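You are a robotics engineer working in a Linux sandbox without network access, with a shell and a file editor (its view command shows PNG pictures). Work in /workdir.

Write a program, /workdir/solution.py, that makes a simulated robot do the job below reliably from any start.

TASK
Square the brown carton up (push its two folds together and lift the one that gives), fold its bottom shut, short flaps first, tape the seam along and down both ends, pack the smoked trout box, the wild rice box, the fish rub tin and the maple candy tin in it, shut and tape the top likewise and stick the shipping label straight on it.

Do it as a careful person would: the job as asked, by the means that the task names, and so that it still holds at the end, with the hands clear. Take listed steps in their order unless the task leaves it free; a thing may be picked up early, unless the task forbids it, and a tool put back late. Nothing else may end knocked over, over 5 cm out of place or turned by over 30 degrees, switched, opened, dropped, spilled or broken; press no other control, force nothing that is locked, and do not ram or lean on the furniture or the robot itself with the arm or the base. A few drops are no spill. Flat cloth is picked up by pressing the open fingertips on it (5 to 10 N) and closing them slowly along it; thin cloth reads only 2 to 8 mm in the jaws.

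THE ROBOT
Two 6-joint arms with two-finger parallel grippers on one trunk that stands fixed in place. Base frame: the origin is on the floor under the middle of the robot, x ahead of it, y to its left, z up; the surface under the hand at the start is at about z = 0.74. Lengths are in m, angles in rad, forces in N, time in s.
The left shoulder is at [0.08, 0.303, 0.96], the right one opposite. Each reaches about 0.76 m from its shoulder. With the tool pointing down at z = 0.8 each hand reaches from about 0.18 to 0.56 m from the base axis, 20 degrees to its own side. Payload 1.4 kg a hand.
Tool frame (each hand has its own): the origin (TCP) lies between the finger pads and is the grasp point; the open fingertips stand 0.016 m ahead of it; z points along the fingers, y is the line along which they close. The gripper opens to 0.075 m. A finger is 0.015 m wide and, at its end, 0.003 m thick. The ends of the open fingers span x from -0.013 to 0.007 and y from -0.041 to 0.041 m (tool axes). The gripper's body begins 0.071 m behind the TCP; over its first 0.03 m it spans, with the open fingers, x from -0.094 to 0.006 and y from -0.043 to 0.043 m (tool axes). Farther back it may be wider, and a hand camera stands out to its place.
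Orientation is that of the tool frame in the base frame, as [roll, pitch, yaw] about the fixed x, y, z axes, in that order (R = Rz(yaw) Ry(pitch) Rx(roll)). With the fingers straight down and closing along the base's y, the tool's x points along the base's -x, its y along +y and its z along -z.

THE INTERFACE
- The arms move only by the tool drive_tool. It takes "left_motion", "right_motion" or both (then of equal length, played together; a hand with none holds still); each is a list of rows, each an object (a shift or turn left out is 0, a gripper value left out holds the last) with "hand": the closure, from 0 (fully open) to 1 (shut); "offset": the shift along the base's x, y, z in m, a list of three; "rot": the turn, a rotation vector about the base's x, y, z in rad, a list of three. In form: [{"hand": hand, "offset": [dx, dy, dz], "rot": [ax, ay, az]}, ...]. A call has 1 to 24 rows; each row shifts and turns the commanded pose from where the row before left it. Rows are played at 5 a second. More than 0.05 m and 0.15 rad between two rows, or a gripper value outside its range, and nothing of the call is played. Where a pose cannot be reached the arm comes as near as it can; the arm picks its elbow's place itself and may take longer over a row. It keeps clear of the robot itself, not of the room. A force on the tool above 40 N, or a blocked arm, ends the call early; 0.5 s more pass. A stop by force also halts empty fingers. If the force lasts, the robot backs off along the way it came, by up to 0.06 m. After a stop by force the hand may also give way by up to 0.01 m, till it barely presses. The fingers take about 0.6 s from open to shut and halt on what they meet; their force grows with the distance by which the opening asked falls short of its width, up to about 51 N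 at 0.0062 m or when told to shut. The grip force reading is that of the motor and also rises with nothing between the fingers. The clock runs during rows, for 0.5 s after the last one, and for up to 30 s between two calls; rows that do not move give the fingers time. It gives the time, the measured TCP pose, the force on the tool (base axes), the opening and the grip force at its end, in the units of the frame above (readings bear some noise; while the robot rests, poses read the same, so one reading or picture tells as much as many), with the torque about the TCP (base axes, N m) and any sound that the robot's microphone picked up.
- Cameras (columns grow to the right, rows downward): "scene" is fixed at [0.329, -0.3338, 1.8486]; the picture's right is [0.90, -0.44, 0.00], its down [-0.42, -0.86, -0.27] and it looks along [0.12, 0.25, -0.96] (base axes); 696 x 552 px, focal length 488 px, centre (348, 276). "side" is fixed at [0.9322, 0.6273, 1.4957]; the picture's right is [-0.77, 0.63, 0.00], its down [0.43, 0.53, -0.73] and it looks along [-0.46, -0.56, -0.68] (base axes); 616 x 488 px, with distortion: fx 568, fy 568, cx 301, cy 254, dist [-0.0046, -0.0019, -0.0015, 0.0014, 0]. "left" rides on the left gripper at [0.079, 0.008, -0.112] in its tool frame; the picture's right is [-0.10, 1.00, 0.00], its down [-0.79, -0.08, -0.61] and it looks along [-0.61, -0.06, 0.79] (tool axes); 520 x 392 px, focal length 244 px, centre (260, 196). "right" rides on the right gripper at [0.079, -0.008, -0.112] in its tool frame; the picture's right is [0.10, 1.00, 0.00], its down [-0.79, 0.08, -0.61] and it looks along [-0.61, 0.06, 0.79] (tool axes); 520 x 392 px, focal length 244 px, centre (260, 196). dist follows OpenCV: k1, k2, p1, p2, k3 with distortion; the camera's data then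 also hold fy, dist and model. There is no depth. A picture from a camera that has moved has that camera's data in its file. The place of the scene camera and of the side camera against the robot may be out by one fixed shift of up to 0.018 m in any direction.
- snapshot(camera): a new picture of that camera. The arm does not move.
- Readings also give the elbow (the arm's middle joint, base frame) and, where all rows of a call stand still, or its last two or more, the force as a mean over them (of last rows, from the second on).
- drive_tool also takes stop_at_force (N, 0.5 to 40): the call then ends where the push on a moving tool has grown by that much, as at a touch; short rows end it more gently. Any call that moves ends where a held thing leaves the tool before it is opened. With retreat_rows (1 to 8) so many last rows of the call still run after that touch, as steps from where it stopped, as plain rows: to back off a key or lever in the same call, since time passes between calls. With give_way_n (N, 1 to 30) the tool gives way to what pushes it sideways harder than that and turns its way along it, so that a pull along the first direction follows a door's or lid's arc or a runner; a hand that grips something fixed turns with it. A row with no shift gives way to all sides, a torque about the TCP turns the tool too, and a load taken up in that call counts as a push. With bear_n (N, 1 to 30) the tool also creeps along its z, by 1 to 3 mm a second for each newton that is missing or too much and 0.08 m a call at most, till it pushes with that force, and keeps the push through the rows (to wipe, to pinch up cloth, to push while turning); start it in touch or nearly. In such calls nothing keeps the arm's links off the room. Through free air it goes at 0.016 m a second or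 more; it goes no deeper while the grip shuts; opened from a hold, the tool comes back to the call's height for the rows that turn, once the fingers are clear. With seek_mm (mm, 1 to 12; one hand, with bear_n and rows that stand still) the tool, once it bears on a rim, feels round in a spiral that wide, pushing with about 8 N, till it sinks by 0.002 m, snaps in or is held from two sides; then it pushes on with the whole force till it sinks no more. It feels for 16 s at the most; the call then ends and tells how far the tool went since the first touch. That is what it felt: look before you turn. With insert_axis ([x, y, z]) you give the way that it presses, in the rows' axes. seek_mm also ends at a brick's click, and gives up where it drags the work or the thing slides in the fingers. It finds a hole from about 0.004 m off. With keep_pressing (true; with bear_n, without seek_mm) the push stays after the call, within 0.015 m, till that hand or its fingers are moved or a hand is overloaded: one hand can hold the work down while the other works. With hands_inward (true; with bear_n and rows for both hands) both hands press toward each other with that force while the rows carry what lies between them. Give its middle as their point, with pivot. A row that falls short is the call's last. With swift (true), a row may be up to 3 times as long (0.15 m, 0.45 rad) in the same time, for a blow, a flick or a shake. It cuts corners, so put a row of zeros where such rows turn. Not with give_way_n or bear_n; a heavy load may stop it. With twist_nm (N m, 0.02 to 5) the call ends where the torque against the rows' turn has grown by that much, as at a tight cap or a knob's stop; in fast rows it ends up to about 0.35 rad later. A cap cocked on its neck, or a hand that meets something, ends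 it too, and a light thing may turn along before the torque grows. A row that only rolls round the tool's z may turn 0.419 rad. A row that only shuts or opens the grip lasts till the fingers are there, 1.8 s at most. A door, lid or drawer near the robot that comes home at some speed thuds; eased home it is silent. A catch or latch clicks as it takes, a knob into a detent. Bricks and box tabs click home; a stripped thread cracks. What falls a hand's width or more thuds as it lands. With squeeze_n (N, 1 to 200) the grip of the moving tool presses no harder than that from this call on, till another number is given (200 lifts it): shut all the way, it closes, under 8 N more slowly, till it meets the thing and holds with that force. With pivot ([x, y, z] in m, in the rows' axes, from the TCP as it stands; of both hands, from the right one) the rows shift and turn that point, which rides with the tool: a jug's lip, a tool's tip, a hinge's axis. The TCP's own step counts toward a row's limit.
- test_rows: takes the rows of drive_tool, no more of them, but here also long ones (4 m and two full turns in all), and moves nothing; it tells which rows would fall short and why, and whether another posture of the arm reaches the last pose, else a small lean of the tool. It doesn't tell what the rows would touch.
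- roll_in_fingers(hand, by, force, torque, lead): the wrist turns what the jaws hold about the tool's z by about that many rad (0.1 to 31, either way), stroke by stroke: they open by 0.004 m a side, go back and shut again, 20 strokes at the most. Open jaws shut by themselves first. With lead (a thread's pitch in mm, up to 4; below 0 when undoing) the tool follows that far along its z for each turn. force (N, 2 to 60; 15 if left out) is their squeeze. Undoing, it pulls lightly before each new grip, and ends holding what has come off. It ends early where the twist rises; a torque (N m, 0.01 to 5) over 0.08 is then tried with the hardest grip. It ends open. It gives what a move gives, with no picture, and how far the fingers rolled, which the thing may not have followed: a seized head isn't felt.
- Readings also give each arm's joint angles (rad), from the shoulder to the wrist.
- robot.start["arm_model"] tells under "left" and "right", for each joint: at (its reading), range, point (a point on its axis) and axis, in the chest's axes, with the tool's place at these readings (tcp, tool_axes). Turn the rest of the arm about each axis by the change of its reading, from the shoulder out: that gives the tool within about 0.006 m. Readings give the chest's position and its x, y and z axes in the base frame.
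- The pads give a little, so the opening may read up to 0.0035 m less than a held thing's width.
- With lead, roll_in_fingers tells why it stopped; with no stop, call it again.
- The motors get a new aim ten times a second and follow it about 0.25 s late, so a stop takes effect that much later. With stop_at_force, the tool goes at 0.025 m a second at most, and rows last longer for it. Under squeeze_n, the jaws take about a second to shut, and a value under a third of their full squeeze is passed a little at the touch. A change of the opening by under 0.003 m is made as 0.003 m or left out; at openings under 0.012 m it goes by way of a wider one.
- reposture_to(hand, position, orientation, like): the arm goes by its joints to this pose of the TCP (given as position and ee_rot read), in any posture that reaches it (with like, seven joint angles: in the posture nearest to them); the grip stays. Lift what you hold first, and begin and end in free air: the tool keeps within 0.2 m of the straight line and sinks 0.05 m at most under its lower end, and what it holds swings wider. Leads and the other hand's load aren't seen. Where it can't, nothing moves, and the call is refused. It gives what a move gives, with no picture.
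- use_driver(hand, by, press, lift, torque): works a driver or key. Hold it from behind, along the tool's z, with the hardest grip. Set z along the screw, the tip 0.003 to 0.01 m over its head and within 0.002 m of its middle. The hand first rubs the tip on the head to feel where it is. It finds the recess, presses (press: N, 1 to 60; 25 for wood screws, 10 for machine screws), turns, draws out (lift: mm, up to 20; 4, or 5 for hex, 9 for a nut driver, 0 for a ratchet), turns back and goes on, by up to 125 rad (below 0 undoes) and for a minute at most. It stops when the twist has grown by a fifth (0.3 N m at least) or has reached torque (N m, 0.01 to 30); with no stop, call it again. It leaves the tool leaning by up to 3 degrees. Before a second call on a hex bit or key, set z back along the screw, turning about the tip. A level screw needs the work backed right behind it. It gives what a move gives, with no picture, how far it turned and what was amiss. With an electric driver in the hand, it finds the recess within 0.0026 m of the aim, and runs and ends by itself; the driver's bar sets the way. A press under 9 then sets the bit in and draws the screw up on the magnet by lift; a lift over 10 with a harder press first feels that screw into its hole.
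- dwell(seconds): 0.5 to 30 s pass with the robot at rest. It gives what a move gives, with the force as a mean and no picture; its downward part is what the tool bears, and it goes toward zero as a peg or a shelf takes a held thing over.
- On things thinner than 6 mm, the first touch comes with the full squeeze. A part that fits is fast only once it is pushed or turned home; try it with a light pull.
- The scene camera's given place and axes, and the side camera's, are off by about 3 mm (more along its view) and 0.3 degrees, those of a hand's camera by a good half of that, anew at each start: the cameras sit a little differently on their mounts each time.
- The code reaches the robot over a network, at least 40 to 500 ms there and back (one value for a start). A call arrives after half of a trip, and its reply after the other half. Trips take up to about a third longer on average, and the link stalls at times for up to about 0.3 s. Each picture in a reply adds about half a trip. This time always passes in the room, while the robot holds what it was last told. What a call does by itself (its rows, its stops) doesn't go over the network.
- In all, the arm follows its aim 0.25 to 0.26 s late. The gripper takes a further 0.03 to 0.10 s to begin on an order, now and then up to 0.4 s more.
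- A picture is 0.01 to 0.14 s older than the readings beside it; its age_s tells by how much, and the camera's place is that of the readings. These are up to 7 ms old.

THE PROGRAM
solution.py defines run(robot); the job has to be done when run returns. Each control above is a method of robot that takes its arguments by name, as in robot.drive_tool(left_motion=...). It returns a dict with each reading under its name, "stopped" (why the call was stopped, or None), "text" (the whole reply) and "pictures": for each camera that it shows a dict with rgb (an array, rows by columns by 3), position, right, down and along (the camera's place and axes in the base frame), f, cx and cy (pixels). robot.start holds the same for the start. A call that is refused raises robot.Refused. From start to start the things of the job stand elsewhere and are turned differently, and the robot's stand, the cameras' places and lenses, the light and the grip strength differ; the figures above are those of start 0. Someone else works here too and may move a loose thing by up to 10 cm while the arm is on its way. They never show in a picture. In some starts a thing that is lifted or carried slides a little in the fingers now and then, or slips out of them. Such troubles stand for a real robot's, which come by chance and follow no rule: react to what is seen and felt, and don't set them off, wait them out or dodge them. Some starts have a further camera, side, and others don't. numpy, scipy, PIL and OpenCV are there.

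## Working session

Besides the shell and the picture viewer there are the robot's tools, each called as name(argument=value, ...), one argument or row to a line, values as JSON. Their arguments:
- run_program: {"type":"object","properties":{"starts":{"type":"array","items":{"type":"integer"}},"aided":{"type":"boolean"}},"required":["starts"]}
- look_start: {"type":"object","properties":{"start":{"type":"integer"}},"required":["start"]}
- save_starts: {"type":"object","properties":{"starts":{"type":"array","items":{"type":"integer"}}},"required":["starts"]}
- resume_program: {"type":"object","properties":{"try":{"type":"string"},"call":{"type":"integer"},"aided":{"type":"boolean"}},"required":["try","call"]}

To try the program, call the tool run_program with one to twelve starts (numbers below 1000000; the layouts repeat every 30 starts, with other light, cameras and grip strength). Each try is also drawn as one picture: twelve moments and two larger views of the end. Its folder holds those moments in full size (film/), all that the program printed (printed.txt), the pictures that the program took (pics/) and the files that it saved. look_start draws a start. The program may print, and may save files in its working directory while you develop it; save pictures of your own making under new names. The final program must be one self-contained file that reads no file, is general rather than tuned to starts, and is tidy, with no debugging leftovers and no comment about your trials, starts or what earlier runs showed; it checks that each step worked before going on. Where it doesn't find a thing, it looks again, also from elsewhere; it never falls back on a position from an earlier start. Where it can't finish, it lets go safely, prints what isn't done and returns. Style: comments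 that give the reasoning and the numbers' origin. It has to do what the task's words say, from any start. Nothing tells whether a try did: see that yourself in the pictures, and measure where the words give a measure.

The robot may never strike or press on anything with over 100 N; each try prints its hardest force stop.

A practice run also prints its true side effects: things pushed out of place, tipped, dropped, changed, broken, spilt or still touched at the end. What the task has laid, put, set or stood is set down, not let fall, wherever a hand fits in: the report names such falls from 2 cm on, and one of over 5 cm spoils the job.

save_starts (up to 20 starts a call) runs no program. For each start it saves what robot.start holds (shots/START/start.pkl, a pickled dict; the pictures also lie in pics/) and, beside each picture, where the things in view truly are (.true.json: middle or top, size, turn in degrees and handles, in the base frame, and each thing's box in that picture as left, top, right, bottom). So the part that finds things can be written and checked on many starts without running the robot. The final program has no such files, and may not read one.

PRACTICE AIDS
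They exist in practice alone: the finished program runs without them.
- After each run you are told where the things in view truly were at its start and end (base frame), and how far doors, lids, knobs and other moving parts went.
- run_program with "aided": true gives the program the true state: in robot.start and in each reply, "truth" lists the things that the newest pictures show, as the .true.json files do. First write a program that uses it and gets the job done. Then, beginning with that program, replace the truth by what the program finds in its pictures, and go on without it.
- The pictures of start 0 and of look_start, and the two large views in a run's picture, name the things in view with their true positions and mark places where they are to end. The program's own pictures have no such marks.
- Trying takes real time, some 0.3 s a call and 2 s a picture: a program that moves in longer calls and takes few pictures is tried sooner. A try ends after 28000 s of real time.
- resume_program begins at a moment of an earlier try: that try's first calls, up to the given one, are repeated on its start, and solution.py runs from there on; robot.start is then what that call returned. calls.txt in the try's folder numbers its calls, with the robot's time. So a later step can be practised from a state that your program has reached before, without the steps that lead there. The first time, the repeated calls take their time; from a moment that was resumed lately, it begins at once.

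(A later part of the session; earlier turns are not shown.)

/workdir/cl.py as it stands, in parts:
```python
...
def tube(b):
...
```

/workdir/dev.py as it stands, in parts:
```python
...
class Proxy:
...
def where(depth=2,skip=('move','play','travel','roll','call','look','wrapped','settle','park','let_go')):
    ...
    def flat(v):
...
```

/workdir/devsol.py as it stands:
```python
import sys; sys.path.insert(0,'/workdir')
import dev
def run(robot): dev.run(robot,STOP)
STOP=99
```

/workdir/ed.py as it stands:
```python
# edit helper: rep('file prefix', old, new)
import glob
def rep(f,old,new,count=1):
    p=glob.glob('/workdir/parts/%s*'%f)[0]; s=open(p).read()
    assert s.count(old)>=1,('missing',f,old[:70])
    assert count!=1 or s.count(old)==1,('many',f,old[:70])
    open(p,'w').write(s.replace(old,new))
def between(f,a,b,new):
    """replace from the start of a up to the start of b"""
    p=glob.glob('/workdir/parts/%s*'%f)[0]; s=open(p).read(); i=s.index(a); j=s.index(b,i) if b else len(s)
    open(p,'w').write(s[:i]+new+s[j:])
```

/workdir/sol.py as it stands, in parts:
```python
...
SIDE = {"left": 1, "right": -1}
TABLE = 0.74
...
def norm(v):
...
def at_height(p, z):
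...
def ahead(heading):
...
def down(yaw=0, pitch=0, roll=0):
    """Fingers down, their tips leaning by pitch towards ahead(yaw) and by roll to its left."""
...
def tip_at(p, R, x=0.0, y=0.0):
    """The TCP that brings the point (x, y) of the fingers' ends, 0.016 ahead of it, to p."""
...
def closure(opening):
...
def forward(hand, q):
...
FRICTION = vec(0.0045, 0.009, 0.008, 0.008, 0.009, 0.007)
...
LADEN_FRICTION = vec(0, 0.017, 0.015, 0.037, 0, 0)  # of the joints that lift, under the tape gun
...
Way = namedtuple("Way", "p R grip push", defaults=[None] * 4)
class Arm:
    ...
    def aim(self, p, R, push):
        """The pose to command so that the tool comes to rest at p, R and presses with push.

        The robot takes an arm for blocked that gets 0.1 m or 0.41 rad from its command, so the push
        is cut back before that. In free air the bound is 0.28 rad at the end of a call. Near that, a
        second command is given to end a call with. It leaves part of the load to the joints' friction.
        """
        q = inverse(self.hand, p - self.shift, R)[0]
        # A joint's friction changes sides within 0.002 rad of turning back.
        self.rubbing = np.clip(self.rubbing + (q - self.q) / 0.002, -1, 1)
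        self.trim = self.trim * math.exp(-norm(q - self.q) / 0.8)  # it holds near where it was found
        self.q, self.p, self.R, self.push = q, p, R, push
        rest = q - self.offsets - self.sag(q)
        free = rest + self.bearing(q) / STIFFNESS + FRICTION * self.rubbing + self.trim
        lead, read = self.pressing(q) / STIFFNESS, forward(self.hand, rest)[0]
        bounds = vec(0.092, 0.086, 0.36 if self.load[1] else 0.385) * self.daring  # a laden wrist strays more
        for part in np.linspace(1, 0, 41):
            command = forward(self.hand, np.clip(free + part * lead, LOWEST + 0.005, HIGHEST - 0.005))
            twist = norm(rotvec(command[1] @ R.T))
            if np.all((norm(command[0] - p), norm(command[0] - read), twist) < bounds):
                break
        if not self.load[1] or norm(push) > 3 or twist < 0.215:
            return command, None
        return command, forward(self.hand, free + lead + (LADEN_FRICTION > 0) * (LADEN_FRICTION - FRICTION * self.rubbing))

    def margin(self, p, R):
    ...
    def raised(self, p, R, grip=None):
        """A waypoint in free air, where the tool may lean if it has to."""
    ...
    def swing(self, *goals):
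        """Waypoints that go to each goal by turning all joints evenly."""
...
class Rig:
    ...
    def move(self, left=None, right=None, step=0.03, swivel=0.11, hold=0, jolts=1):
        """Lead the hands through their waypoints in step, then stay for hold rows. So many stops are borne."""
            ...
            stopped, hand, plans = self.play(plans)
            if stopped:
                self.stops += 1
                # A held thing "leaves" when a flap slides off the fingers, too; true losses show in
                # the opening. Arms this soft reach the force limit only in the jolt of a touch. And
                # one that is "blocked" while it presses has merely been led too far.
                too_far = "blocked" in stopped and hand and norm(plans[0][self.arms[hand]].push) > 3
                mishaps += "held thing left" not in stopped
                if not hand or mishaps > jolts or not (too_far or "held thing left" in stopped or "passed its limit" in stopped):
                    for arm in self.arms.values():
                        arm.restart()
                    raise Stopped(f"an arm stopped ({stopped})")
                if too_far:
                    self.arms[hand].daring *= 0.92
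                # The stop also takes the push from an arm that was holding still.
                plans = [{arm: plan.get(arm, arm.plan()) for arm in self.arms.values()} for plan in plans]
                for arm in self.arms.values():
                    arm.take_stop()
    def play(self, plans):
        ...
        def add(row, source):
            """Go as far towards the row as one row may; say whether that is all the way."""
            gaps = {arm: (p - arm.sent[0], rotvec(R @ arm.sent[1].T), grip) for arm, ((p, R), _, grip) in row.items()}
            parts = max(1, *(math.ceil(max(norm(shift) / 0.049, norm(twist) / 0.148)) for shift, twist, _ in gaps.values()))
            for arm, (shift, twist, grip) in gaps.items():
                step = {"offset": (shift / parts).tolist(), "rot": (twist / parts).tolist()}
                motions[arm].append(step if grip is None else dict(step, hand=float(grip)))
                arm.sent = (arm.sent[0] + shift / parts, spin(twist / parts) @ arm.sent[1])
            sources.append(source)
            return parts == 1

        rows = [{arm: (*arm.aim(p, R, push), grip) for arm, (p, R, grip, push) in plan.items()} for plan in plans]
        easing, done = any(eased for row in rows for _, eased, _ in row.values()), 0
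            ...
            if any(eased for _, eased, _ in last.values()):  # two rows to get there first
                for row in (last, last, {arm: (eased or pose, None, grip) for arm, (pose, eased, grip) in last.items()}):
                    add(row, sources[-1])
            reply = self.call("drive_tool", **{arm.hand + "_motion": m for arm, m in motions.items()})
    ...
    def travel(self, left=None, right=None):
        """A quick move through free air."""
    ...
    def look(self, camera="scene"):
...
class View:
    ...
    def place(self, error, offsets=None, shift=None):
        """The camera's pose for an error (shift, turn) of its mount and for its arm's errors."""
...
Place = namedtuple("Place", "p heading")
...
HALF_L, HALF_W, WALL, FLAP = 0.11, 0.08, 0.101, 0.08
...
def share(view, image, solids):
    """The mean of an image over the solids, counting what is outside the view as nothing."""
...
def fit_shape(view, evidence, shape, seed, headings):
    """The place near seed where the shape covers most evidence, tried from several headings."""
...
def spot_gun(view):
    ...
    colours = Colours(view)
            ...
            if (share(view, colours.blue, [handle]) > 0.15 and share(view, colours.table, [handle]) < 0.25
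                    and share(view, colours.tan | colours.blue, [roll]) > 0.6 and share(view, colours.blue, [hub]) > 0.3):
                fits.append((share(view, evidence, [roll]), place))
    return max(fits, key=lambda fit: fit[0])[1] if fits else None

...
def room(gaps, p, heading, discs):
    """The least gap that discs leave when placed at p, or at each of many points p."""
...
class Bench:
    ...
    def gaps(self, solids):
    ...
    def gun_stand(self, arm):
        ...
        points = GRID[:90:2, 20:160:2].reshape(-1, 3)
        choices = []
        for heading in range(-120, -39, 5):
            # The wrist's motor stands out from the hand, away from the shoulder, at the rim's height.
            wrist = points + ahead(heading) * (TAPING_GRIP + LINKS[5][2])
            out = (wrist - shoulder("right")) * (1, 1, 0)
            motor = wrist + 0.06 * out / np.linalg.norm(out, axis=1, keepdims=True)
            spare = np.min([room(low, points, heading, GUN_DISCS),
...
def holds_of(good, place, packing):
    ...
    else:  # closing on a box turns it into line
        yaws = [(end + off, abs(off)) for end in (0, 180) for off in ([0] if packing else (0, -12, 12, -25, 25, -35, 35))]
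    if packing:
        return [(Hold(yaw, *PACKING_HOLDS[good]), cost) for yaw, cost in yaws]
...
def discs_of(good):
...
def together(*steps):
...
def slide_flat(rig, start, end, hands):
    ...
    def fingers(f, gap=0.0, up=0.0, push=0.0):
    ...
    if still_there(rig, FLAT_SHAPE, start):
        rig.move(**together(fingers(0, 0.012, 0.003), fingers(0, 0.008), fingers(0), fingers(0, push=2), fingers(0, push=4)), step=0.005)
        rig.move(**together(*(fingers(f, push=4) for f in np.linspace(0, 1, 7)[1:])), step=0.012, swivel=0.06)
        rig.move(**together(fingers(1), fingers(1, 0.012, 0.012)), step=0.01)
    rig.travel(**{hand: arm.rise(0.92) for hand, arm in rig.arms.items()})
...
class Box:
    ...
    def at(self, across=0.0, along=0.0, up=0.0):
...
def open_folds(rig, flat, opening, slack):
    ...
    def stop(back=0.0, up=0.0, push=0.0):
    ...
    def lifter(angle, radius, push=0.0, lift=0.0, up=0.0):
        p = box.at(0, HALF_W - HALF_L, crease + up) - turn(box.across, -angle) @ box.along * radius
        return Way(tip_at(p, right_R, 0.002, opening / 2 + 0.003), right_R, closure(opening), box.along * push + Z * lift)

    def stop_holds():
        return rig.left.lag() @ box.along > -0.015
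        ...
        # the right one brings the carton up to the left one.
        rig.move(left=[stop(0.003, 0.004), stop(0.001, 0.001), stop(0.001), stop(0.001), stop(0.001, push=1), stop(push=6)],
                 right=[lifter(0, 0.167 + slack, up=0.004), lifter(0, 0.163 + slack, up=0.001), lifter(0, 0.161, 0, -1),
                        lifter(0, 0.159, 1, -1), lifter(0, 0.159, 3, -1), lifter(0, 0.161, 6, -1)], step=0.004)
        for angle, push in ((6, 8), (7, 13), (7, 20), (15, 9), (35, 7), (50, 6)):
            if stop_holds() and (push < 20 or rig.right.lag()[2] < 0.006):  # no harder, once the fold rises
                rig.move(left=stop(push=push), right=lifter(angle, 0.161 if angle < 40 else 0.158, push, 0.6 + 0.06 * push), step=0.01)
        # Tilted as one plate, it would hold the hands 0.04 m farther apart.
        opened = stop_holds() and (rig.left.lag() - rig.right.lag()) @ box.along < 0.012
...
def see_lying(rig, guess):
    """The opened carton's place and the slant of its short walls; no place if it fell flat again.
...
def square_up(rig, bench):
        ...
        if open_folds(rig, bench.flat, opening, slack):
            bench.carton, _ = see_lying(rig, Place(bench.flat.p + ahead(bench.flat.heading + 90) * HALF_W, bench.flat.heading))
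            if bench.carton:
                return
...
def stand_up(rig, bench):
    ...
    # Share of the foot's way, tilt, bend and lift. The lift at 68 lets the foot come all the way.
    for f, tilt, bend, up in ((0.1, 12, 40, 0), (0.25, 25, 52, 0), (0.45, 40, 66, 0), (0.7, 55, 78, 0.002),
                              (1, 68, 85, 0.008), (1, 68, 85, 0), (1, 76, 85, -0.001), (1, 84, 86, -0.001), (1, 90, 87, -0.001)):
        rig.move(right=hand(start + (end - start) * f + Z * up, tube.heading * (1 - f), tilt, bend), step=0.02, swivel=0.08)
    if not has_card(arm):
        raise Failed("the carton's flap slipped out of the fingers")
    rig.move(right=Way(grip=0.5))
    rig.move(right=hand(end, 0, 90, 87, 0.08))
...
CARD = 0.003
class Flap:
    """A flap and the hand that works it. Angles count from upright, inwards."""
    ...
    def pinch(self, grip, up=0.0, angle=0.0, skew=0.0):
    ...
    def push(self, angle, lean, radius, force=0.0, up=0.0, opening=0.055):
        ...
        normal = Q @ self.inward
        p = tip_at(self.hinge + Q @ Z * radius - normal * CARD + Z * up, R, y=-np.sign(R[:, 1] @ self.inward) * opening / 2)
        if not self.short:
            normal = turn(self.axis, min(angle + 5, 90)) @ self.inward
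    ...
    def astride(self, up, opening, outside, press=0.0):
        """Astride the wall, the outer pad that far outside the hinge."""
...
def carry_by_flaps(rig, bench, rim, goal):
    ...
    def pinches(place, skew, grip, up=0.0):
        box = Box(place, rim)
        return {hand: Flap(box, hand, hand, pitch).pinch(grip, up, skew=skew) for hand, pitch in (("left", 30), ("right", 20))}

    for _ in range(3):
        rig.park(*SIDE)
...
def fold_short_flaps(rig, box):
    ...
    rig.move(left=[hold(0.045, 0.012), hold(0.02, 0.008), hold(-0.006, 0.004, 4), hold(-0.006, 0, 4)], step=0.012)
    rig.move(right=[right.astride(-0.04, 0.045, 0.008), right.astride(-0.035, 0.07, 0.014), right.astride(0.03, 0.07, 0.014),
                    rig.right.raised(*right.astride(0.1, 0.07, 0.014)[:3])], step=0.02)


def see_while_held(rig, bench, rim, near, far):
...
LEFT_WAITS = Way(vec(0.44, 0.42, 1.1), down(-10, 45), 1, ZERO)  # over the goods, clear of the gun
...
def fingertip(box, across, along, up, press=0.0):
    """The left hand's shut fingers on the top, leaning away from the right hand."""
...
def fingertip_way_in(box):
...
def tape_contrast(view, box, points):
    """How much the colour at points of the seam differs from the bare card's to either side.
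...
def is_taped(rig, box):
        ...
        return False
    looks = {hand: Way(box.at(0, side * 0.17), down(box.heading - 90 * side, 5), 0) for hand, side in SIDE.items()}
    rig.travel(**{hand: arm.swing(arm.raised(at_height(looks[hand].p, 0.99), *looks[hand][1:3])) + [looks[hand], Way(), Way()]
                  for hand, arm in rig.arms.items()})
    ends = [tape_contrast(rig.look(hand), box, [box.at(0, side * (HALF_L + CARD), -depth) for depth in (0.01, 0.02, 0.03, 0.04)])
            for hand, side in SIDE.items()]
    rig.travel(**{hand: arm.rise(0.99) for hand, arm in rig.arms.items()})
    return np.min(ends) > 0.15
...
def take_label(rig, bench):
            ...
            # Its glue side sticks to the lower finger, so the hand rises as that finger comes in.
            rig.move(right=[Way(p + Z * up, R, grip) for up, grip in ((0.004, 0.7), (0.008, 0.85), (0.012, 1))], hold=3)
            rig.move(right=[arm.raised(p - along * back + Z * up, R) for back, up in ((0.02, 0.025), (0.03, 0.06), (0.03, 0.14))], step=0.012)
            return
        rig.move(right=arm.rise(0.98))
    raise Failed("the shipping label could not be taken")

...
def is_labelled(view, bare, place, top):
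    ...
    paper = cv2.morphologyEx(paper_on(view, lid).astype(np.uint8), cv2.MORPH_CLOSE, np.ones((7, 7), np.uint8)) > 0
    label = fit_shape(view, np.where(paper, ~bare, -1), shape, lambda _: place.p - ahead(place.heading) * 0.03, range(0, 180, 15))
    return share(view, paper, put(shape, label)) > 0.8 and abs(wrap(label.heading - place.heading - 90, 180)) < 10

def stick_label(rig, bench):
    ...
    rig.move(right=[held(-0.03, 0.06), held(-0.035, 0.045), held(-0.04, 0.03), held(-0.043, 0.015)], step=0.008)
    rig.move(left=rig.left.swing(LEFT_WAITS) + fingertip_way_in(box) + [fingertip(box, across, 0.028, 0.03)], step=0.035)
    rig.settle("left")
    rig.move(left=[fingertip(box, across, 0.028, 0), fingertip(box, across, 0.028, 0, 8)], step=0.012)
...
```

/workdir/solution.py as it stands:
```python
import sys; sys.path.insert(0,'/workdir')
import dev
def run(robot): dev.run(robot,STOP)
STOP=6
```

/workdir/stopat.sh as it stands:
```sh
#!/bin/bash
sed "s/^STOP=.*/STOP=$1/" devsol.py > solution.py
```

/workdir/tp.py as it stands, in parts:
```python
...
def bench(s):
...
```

```bash
cd /workdir && ./py - <<'E'
from ed import *
rep('20','''        return command, forward(self.hand, free + lead + (LADEN_FRICTION > 0) * (LADEN_FRICTION - FRICTION * self.rubbing))
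''','''        ease = (LADEN_FRICTION > 0) * (LADEN_FRICTION - FRICTION * self.rubbing)
        return command, forward(self.hand, free + lead + ease)
''')
rep('20','''                if not hand or mishaps > jolts or not (too_far or "held thing left" in stopped or "passed its limit" in stopped):
''','''                harmless = too_far or "held thing left" in stopped or "passed its limit" in stopped
                if not hand or not harmless or mishaps > jolts:
''')
rep('20','''            parts = max(1, *(math.ceil(max(norm(shift) / 0.049, norm(twist) / 0.148)) for shift, twist, _ in gaps.values()))
''','''            size = max(max(norm(shift) / 0.049, norm(twist) / 0.148) for shift, twist, _ in gaps.values())
            parts = max(1, math.ceil(size))
''')
rep('20','''                for row in (last, last, {arm: (eased or pose, None, grip) for arm, (pose, eased, grip) in last.items()}):
''','''                closing = {arm: (eased or pose, None, grip) for arm, (pose, eased, grip) in last.items()}
                for row in (last, last, closing):
''')
rep('40','''                    and share(view, colours.tan | colours.blue, [roll]) > 0.6 and share(view, colours.blue, [hub]) > 0.3):
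''','''                    and share(view, colours.tan | colours.blue, [roll]) > 0.6
                    and share(view, colours.blue, [hub]) > 0.3):
''')
rep('50','''        yaws = [(end + off, abs(off)) for end in (0, 180) for off in ([0] if packing else (0, -12, 12, -25, 25, -35, 35))]
''','''        skews = [0] if packing else (0, -12, 12, -25, 25, -35, 35)
        yaws = [(end + skew, abs(skew)) for end in (0, 180) for skew in skews]
''')
rep('50','''    choices = []
    for heading in (0, 30, -30, 60):
        # 25 mm beside a good leave room for an open finger.
        spare = np.minimum(room(zone, points, heading, discs_of(good)) + 0.02, room(others, points, heading, discs_of(good)))
        merit = np.minimum(spare, 0.04) - 0.02 * np.linalg.norm(points - (0.4, 0.36, TABLE), axis=1) - abs(heading) * 2e-5
''','''    off_best = np.linalg.norm(points - (0.4, 0.36, TABLE), axis=1)  # there the left hand reaches most easily
    choices, discs = [], discs_of(good)
    for heading in (0, 30, -30, 60):
        # 25 mm beside a good leave room for an open finger.
        spare = np.minimum(room(zone, points, heading, discs) + 0.02, room(others, points, heading, discs))
        merit = np.minimum(spare, 0.04) - 0.02 * off_best - abs(heading) * 2e-5
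''')
rep('60','''        rig.move(**together(fingers(0, 0.012, 0.003), fingers(0, 0.008), fingers(0), fingers(0, push=2), fingers(0, push=4)), step=0.005)
''','''        rig.move(**together(fingers(0, 0.012, 0.003), fingers(0, 0.008), fingers(0),
                            fingers(0, push=2), fingers(0, push=4)), step=0.005)
''')
rep('70','''        return Way(tip_at(p, right_R, 0.002, opening / 2 + 0.003), right_R, closure(opening), box.along * push + Z * lift)
''','''        return Way(tip_at(p, right_R, 0.002, opening / 2 + 0.003), right_R, closure(opening),
                   box.along * push + Z * lift)
''')
rep('70','''        rig.move(left=[stop(0.003, 0.004), stop(0.001, 0.001), stop(0.001), stop(0.001), stop(0.001, push=1), stop(push=6)],
                 right=[lifter(0, 0.167 + slack, up=0.004), lifter(0, 0.163 + slack, up=0.001), lifter(0, 0.161, 0, -1),
                        lifter(0, 0.159, 1, -1), lifter(0, 0.159, 3, -1), lifter(0, 0.161, 6, -1)], step=0.004)
''','''        rig.move(left=[stop(0.003, 0.004), stop(0.001, 0.001),
                       stop(0.001), stop(0.001),
                       stop(0.001, push=1), stop(push=6)],
                 right=[lifter(0, 0.167 + slack, up=0.004), lifter(0, 0.163 + slack, up=0.001),
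                        lifter(0, 0.161, 0, -1), lifter(0, 0.159, 1, -1),
                        lifter(0, 0.159, 3, -1), lifter(0, 0.161, 6, -1)], step=0.004)
''')
rep('70','''                rig.move(left=stop(push=push), right=lifter(angle, 0.161 if angle < 40 else 0.158, push, 0.6 + 0.06 * push), step=0.01)
''','''                radius = 0.161 if angle < 40 else 0.158
                rig.move(left=stop(push=push), right=lifter(angle, radius, push, 0.6 + 0.06 * push), step=0.01)
''')
rep('70','''            bench.carton, _ = see_lying(rig, Place(bench.flat.p + ahead(bench.flat.heading + 90) * HALF_W, bench.flat.heading))
''','''            middle = bench.flat.p + ahead(bench.flat.heading + 90) * HALF_W  # of the long wall that stayed down
            bench.carton, _ = see_lying(rig, Place(middle, bench.flat.heading))
''')
rep('70','''    for f, tilt, bend, up in ((0.1, 12, 40, 0), (0.25, 25, 52, 0), (0.45, 40, 66, 0), (0.7, 55, 78, 0.002),
                              (1, 68, 85, 0.008), (1, 68, 85, 0), (1, 76, 85, -0.001), (1, 84, 86, -0.001), (1, 90, 87, -0.001)):
        rig.move(right=hand(start + (end - start) * f + Z * up, tube.heading * (1 - f), tilt, bend), step=0.02, swivel=0.08)
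''','''    for f, tilt, bend, up in ((0.1, 12, 40, 0), (0.25, 25, 52, 0), (0.45, 40, 66, 0),
                              (0.7, 55, 78, 0.002), (1, 68, 85, 0.008), (1, 68, 85, 0),
                              (1, 76, 85, -0.001), (1, 84, 86, -0.001), (1, 90, 87, -0.001)):
        foot = start + (end - start) * f + Z * up
        rig.move(right=hand(foot, tube.heading * (1 - f), tilt, bend), step=0.02, swivel=0.08)
''')
rep('75','''        p = tip_at(self.hinge + Q @ Z * radius - normal * CARD + Z * up, R, y=-np.sign(R[:, 1] @ self.inward) * opening / 2)
''','''        pad = self.hinge + Q @ Z * radius - normal * CARD + Z * up
        p = tip_at(pad, R, y=-np.sign(R[:, 1] @ self.inward) * opening / 2)
''')
rep('75','''        return {hand: Flap(box, hand, hand, pitch).pinch(grip, up, skew=skew) for hand, pitch in (("left", 30), ("right", 20))}
''','''        return {hand: Flap(box, hand, hand, pitch).pinch(grip, up, skew=skew)
                for hand, pitch in (("left", 30), ("right", 20))}
''')
rep('75','''    rig.move(right=[right.astride(-0.04, 0.045, 0.008), right.astride(-0.035, 0.07, 0.014), right.astride(0.03, 0.07, 0.014),
                    rig.right.raised(*right.astride(0.1, 0.07, 0.014)[:3])], step=0.02)
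''','''    rig.move(right=[right.astride(-0.04, 0.045, 0.008), right.astride(-0.035, 0.07, 0.014),
                    right.astride(0.03, 0.07, 0.014), rig.right.raised(*right.astride(0.1, 0.07, 0.014)[:3])],
             step=0.02)
''')
rep('80','''    looks = {hand: Way(box.at(0, side * 0.17), down(box.heading - 90 * side, 5), 0) for hand, side in SIDE.items()}
    rig.travel(**{hand: arm.swing(arm.raised(at_height(looks[hand].p, 0.99), *looks[hand][1:3])) + [looks[hand], Way(), Way()]
                  for hand, arm in rig.arms.items()})
    ends = [tape_contrast(rig.look(hand), box, [box.at(0, side * (HALF_L + CARD), -depth) for depth in (0.01, 0.02, 0.03, 0.04)])
            for hand, side in SIDE.items()]
''','''    ways, walls = {}, {}
    for hand, side in SIDE.items():
        arm, p, R = rig.arms[hand], box.at(0, side * 0.17), down(box.heading - 90 * side, 5)
        ways[hand] = arm.swing(arm.raised(at_height(p, 0.99), R, 0)) + [Way(p, R, 0), Way(), Way()]
        walls[hand] = [box.at(0, side * (HALF_L + CARD), -depth) for depth in (0.01, 0.02, 0.03, 0.04)]
    rig.travel(**ways)
    ends = [tape_contrast(rig.look(hand), box, walls[hand]) for hand in SIDE]
''')
rep('88','''            rig.move(right=[Way(p + Z * up, R, grip) for up, grip in ((0.004, 0.7), (0.008, 0.85), (0.012, 1))], hold=3)
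            rig.move(right=[arm.raised(p - along * back + Z * up, R) for back, up in ((0.02, 0.025), (0.03, 0.06), (0.03, 0.14))], step=0.012)
''','''            rig.move(right=[Way(p + Z * up, R, grip)
                            for up, grip in ((0.004, 0.7), (0.008, 0.85), (0.012, 1))], hold=3)
            rig.move(right=[arm.raised(p - along * back + Z * up, R)
                            for back, up in ((0.02, 0.025), (0.03, 0.06), (0.03, 0.14))], step=0.012)
''')
rep('88','''    label = fit_shape(view, np.where(paper, ~bare, -1), shape, lambda _: place.p - ahead(place.heading) * 0.03, range(0, 180, 15))
''','''    near_flap = place.p - ahead(place.heading) * 0.03
    label = fit_shape(view, np.where(paper, ~bare, -1), shape, lambda _: near_flap, range(0, 180, 15))
''')
rep('88','''    rig.move(left=rig.left.swing(LEFT_WAITS) + fingertip_way_in(box) + [fingertip(box, across, 0.028, 0.03)], step=0.035)
''','''    way_in = rig.left.swing(LEFT_WAITS) + fingertip_way_in(box)
    rig.move(left=way_in + [fingertip(box, across, 0.028, 0.03)], step=0.035)
''')
E
./mk all; time ./py rp.py 113_96 | tail -2; cat parts/00* parts/10* parts/30*; sed -n '1,/^class Arm/p;/^class View/,$p' parts/20*
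```

```text
long lines 0 max 120
program ended at 591
113_start96 n 591 of 591 -> resume call 591
"""Square up a carton, shut and tape its bottom, pack it, shut and tape its top, and label it.

Lengths are in m, forces in N, headings and tilts in degrees, joint angles in rad.
A carton's heading h is the direction across it: ahead(h) points to its far long
wall and ahead(h + 90) along the seam, to the robot's left.
"""
import itertools
import math
import re
from collections import namedtuple

import cv2
import numpy as np
from scipy import ndimage, optimize

# ---------------------------------------------------------------- geometry

X, Y, Z = np.eye(3)
ZERO = np.zeros(3)
SIDE = {"left": 1, "right": -1}
TABLE = 0.74


class Failed(Exception):
    """A step did not work."""


class Stopped(Failed):
    """The robot stopped an arm."""


def vec(*values):
    return np.array(values, float)


def norm(v):
    return float(np.linalg.norm(v))


def unit(v):
    return v / np.linalg.norm(v)


def at_height(p, z):
    return vec(p[0], p[1], z)


def ahead(heading):
    a = math.radians(heading)
    return vec(math.cos(a), math.sin(a), 0)


def heading_of(v):
    return math.degrees(math.atan2(v[1], v[0]))


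def wrap(angle, period=360):
    return (angle + period / 2) % period - period / 2


def spin(rotation_vector):
    return cv2.Rodrigues(np.asarray(rotation_vector, float))[0]


def rotvec(R):
    return cv2.Rodrigues(R)[0].ravel()


def turn(axis, degrees):
    return spin(axis * math.radians(degrees))


def frame(z, x):
    """Axes with the given z, and with x as near to the given x as can be."""
    z = unit(z)
    x = unit(x - z * (x @ z))
    return np.stack([x, np.cross(z, x), z], 1)


DOWN = frame(-Z, -X)


def down(yaw=0, pitch=0, roll=0):
    """Fingers down, their tips leaning by pitch towards ahead(yaw) and by roll to its left."""
    return turn(Z, yaw) @ turn(X, roll) @ turn(Y, -pitch) @ DOWN


def tip_at(p, R, x=0.0, y=0.0):
    """The TCP that brings the point (x, y) of the fingers' ends, 0.016 ahead of it, to p."""
    return p - R @ vec(x, y, 0.016)


def closure(opening):
    return 1 - opening / 0.075


# ---------------------------------------------------------------- kinematics

# The chain of robot.start["arm_model"], with the upper arm upright and the rest pointing ahead
# at zero. Its third joint is fixed, which leaves six. Each link is the one after its joint.
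JOINT_AXES = (Z, Y, Y, Y, Z, X)
LINKS = (vec(0.02, 0, 0), vec(0, 0, 0.264), vec(0.245, 0, 0.06), vec(0.074, 0, 0), ZERO,
         vec(0.1663, 0, -0.044))
TOOL_AT_ZERO = frame(X, -Z)
LOWEST = vec(-2.5, -1.536, -1.536, -1.536, -1.536, -2.059)
HIGHEST = vec(2.5, 2.059, 1.483, 1.536, 1.536, 2.059)
STRETCH = 0.514  # from shoulder to wrist, with the elbow 0.2 rad short of straight
CAMERA = vec(0.087, 0, -0.122)  # in the tool frame: its housing, a cube of 0.034 m
GRIPPER = [vec(x, y, -0.071) for x in (-0.094, 0.006) for y in (-0.043, 0.043)]  # its body's corners
PLATE_EDGE = 0.16  # the plate that bears the arms ends here; it spans y = +-0.45 at z = 0.85


def shoulder(hand):
    return vec(0.06, 0.3 * SIDE[hand], 0.96)


def chain(hand, q):
    """The TCP, the tool's axes, and a point and the direction of each joint's axis."""
    p, R, points, axes = shoulder(hand), np.eye(3), [], []
    for angle, axis, link in zip(q, JOINT_AXES, LINKS):
        points.append(p)
        axes.append(R @ axis)
        R = R @ spin(axis * angle)
        p = p + R @ link
    return p, R @ TOOL_AT_ZERO, np.array(points), np.array(axes)


def forward(hand, q):
    return chain(hand, q)[:2]


def inverse(hand, p, R):
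    """Joint angles for a pose, or for the nearest at full stretch; and the reach that is to spare."""
    M = R @ TOOL_AT_ZERO.T
    x, y, z = p - M @ LINKS[5] - shoulder(hand)
    azimuth = math.atan2(y, x)
    M = spin(-Z * azimuth) @ M
    pitch = math.atan2(-M[2, 0], M[0, 0])
    out = math.hypot(x, y) - LINKS[0][0] - LINKS[3][0] * math.cos(pitch)
    up = z + LINKS[3][0] * math.sin(pitch)
    upper, fore = LINKS[1][2], math.hypot(*LINKS[2])
    distance = math.hypot(out, up)
    bend = math.acos(max(-1, (min(distance, STRETCH) ** 2 - upper ** 2 - fore ** 2) / (2 * upper * fore)))
    lift = math.atan2(out, up) - math.atan2(fore * math.sin(bend), upper + fore * math.cos(bend))
    elbow = bend - math.atan2(LINKS[2][0], LINKS[2][2])
    q = vec(azimuth, lift, elbow, wrap(pitch - lift - elbow, 2 * math.pi),
            math.asin(max(-1, min(1, M[1, 0]))), math.atan2(-M[1, 2], M[1, 1]))
    return q, STRETCH - distance


def joint_torques(hand, q, forces):
    """The joints' torques from forces, given as (place in the tool's frame, force)."""
    p, R, points, axes = chain(hand, q)
    return sum((np.cross(p + R @ place - points, force) * axes).sum(1) for place, force in forces)


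# ---------------------------------------------------------------- calibration

# The joints read up to some degrees off and the scene camera is shifted. Both follow from
# pictures of the same things from many postures, by a bundle adjustment.

# The shut fingers and the gripper's body, as a hand camera sees them.
HAND_IN_PICTURE = np.array([(259, 145), (303, 175), (348, 240), (353, 285), (408, 285), (413, 392),
                            (121, 392), (111, 285), (181, 280), (186, 230), (231, 175)])
HOME_BIAS = vec(0.002, 0, 0.003)  # the mean of true less read TCP, ahead of a shoulder


def level(yaw, dip, roll):
    """Fingers towards ahead(yaw), dipping a little; roll 0 has the camera below them."""
    z = turn(ahead(yaw + 90), dip) @ ahead(yaw)
    return turn(z, roll) @ frame(z, -Z)


# For the left hand; the right takes their mirror images. They work each wrist joint through
# its range, and keep 0.15 m over the things on the table and 0.1 m short of the leaflet.
LOOKOUTS = [(vec(0.25, 0.35, 1.0), down()), (vec(0.40, 0.45, 0.97), down(20, 15)),
            (vec(0.40, 0.28, 0.95), down(70, 10)), (vec(0.38, 0.15, 1.0), down(0, 20)),
            (vec(0.42, 0.0, 1.0), down(-90, 40)), (vec(0.40, 0.10, 0.93), down(0, 10, -30)),
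            (vec(0.42, 0.05, 0.95), level(-70, 25, 60)), (vec(0.45, 0.05, 1.0), level(0, 20, 60)),
            (vec(0.45, 0.2, 1.0), level(0, 30, -60))]


def lookout(hand, p, R):
    mirror = np.diag([1, SIDE[hand], 1])
    return Way(mirror @ p, mirror @ R @ mirror, 1)


def features(view):
    mask = np.full(view.rgb.shape[:2], 255, np.uint8)
    if view.hand:
        cv2.fillPoly(mask, [HAND_IN_PICTURE], 0)
    sift = cv2.SIFT_create(1500, contrastThreshold=0.025)
    points, marks = sift.detectAndCompute(cv2.cvtColor(view.rgb, cv2.COLOR_RGB2GRAY), mask)
    if len(points) < 12:
        return np.zeros((0, 3)), np.zeros((0, 128), np.float32)
    # SIFT doubles the picture first, which shifts its points by a quarter of a pixel.
    return view.bearings([vec(*k.pt) - 0.25 for k in points]), np.sqrt(marks / marks.sum(1, keepdims=True))


def matches(view_a, found_a, view_b, found_b):
    """Pairs of features that are alike, and that fit one motion near the one that was read."""
    (rays_a, marks_a), (rays_b, marks_b) = found_a, found_b
    if not len(rays_a) or not len(rays_b):
        return []
    distance = 1 - marks_a @ marks_b.T
    i, j = np.arange(len(rays_a)), distance.argmin(1)
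    best, second = np.partition(distance, 1, axis=1)[:, :2].T
    normals = np.cross(rays_a @ view_a.R.T, view_b.p - view_a.p)
    miss = np.abs((normals * (rays_b[j] @ view_b.R.T)).sum(1)) / (np.linalg.norm(normals, axis=1) + 1e-9)
    good = (distance.argmin(0)[j] == i) & (best < 0.64 * second) & (miss < 0.12)
    i, j = i[good], j[good]
    if len(i) < 12:
        return []
    _, fits = cv2.findEssentialMat(rays_a[i, :2] / rays_a[i, 2:], rays_b[j, :2] / rays_b[j, 2:],
                                   np.eye(3), cv2.RANSAC, 0.999, 0.005)
    if fits is None or np.count_nonzero(fits) < 12:
        return []
    return list(zip(i[fits.ravel() > 0], j[fits.ravel() > 0]))


def tracks(views):
    """Points seen in three views or more: for each sighting, its point, view and bearing."""
    found = [features(view) for view in views]
    groups = {}
    for a, b in itertools.combinations(range(len(views)), 2):
        for i, j in matches(views[a], found[a], views[b], found[b]):
            joined = groups.get((a, i), frozenset([(a, i)])) | groups.get((b, j), {(b, j)})
            groups.update(dict.fromkeys(joined, joined))
    groups = [g for g in set(groups.values()) if len(g) >= 3 and len(dict(g)) == len(g)]
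    if len(groups) < 40:
        raise Failed("too little is seen to calibrate the arms")
    sightings = [(k, v, found[v][0][i]) for k, group in enumerate(groups) for v, i in group]
    return [np.array(column) for column in zip(*sightings)]


def adjust(views):
    """The errors that explain the views best, and the median miss in pixels that remains.

    Each camera gets 15 numbers: its mount's shift and turn, its arm's joint offsets and shift.
    """
    point, seen_in, bearing = tracks(views)
    focal = np.array([view.f for view in views])[seen_in]
    block = {None: 0, "left": 1, "right": 2}
    # How large they may be, after the robot's description. The scene camera has no arm.
    of_hand = [0.0015] * 3 + [0.003] * 3 + [0.01] * 3 + [0.04] * 3 + [0.015] * 3
    spread = np.array([[0.01] * 3 + [0.005] * 3 + [0] * 9, of_hand, of_hand])
    free = spread > 0
    homes = {hand: inverse(hand, vec(0.35, 0.3 * side, 0.9), DOWN)[0] for hand, side in SIDE.items()}

    def errors(x):
        table = np.zeros(spread.shape)
        table[free] = x * spread[free]
        return table

    def misses(x, weight):
        table = errors(x)
        poses = [view.place(*np.split(table[block[view.hand]], [6, 12])) for view in views]
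        origin, axes = (np.array(column)[seen_in] for column in zip(*poses))
        rays = np.einsum("nij,nj->ni", axes, bearing)
        across = (np.eye(3) - rays[:, :, None] * rays[:, None]) * weight[:, None, None]
        normal, side = np.zeros((point.max() + 1, 3, 3)), np.zeros((point.max() + 1, 3, 1))
        np.add.at(normal, point, across)
        np.add.at(side, point, across @ origin[..., None])
        sight = np.linalg.solve(normal + 1e-3 * np.eye(3), side)[point, :, 0] - origin
        depth = (sight * rays).sum(1)
        return np.cross(sight, rays) * (focal / np.linalg.norm(sight, axis=1))[:, None], depth

    def residuals(x, trust, weight):
        # Pictures leave open a shift of everything together. The arms settle it: ahead of its
        # shoulder, fingers down, a TCP is where it reads but for some millimetres.
        drift = []
        for hand, q in homes.items():
            _, offsets, shift = np.split(errors(x)[block[hand]], [6, 12])
            drift.append(forward(hand, q + offsets)[0] + shift - forward(hand, q)[0] - HOME_BIAS)
        return np.concatenate([(misses(x, weight)[0] * np.sqrt(trust)[:, None]).ravel() / 0.5,
                               np.ravel(drift) / 0.0015, x])

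    x, weight = np.zeros(free.sum()), focal ** 2
    for scale in (20, 20, 8, 8, 3, 3, 1.5, 1.5, 1, 1):  # pixels; wrong matches fade out with it
        miss, depth = misses(x, weight)
        trust = (depth > 0) / (1 + (miss ** 2).sum(1) / scale ** 2) ** 2 + 1e-6
        weight = trust * (focal / np.clip(depth, 0.1, 5)) ** 2
        r = residuals(x, trust, weight)
        slopes = np.stack([residuals(x + d, trust, weight) - r for d in np.eye(len(x)) * 1e-3], 1) / 1e-3
        x = x - np.linalg.solve(slopes.T @ slopes, slopes.T @ r)
    return errors(x), np.median(np.linalg.norm(misses(x, weight)[0], axis=1))


def calibrate(rig):
    """Correct the arms and the cameras; return all the views that were taken for it."""
    rig.park(*SIDE)
    views = [rig.look()]
    for hand in SIDE:
        for p, R in LOOKOUTS:
            ways = rig.arms[hand].swing(lookout(hand, p, R))
            rig.travel(**{hand: ways + [Way(), Way()]})  # two rows to come to rest
            views.append(rig.look(hand))
        rig.park(hand)
    table, miss = adjust(views)
    if miss > 1:
        raise Failed("the cameras could not be calibrated")
    for camera, row in zip(("scene", *SIDE), table):
        rig.mounts[camera] = row[:6]
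        if camera in SIDE:
            arm = rig.arms[camera]
            arm.offsets, arm.shift = row[6:12], row[12:]
            arm.q, (arm.p, arm.R) = arm.true_q(), arm.pose()
    return [view.corrected(rig.mounts[view.hand or "scene"], rig.arms.get(view.hand)) for view in views]


# ---------------------------------------------------------------- motion

# A joint trails its command by torque / STIFFNESS and by its FRICTION band: both follow from
# commanded against read joint angles. Beyond the reading it gives way by FLEX, as the hand
# cameras show. The hand's weight, and its place in the tool frame, serve only for that sag.
STIFFNESS = vec(80, 80, 80, 10, 10, 10)
FRICTION = vec(0.0045, 0.009, 0.008, 0.008, 0.009, 0.007)
FLEX = np.radians([0, 0.1, 0.09, 0.4, 0.8, 0])
HAND_WEIGHT = (vec(-0.032, 0, -0.11), -7.5 * Z)
FINGERTIPS = vec(0, 0, 0.012)
LADEN_FRICTION = vec(0, 0.017, 0.015, 0.037, 0, 0)  # of the joints that lift, under the tape gun

# A waypoint: the true pose, the closure, and the force to press with. None keeps the last.
Way = namedtuple("Way", "p R grip push", defaults=[None] * 4)


class Arm:
class View:
    """A picture and its camera. Axes: right, down, along."""

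    def __init__(self, picture, arm):
        self.rgb, self.f = np.asarray(picture["rgb"]), picture["f"]
        self.centre = vec(picture["cx"], picture["cy"]) - 0.5  # counted from a pixel's middle
        self.p, self.R = vec(*picture["position"]), frame(vec(*picture["along"]), vec(*picture["right"]))
        self.hand = arm.hand if arm else None
        if arm:
            p, R = arm.read_pose
            self.mount = (R.T @ (self.p - p), R.T @ self.R)
            self.q = arm.read_q + arm.sag(arm.read_q)
        else:
            self.mount = (self.p, self.R)

    def place(self, error, offsets=None, shift=None):
        """The camera's pose for an error (shift, turn) of its mount and for its arm's errors."""
        p, R = self.mount[0] + error[:3], spin(error[3:]) @ self.mount[1]
        if self.hand:
            tcp, tool = forward(self.hand, self.q + offsets)
            return tcp + shift + tool @ p, tool @ R
        return p, R

    def corrected(self, error, arm):
        self.p, self.R = self.place(error, arm.offsets, arm.shift) if arm else self.place(error)
        return self

    def project(self, points):
        seen = (np.asarray(points) - self.p) @ self.R
        return self.centre + self.f * seen[..., :2] / np.maximum(seen[..., 2:], 0.01)

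    def bearings(self, pixels):
        flat = (np.asarray(pixels, float) - self.centre) / self.f
        rays = np.concatenate([flat, np.ones_like(flat[..., :1])], -1)
        return rays / np.linalg.norm(rays, axis=-1, keepdims=True)

    def on_plane(self, pixels, z):
        rays = self.bearings(pixels) @ self.R.T
        return self.p + rays * (z - self.p[2]) / rays[..., 2:]


real	0m22.282s
user	0m21.624s
sys	0m0.841s
```

```bash
cd /workdir && cp sol.py old/sol115.py && rm -f resume/*.pkl && ./stopat.sh 99
```

```text
(no output)
```

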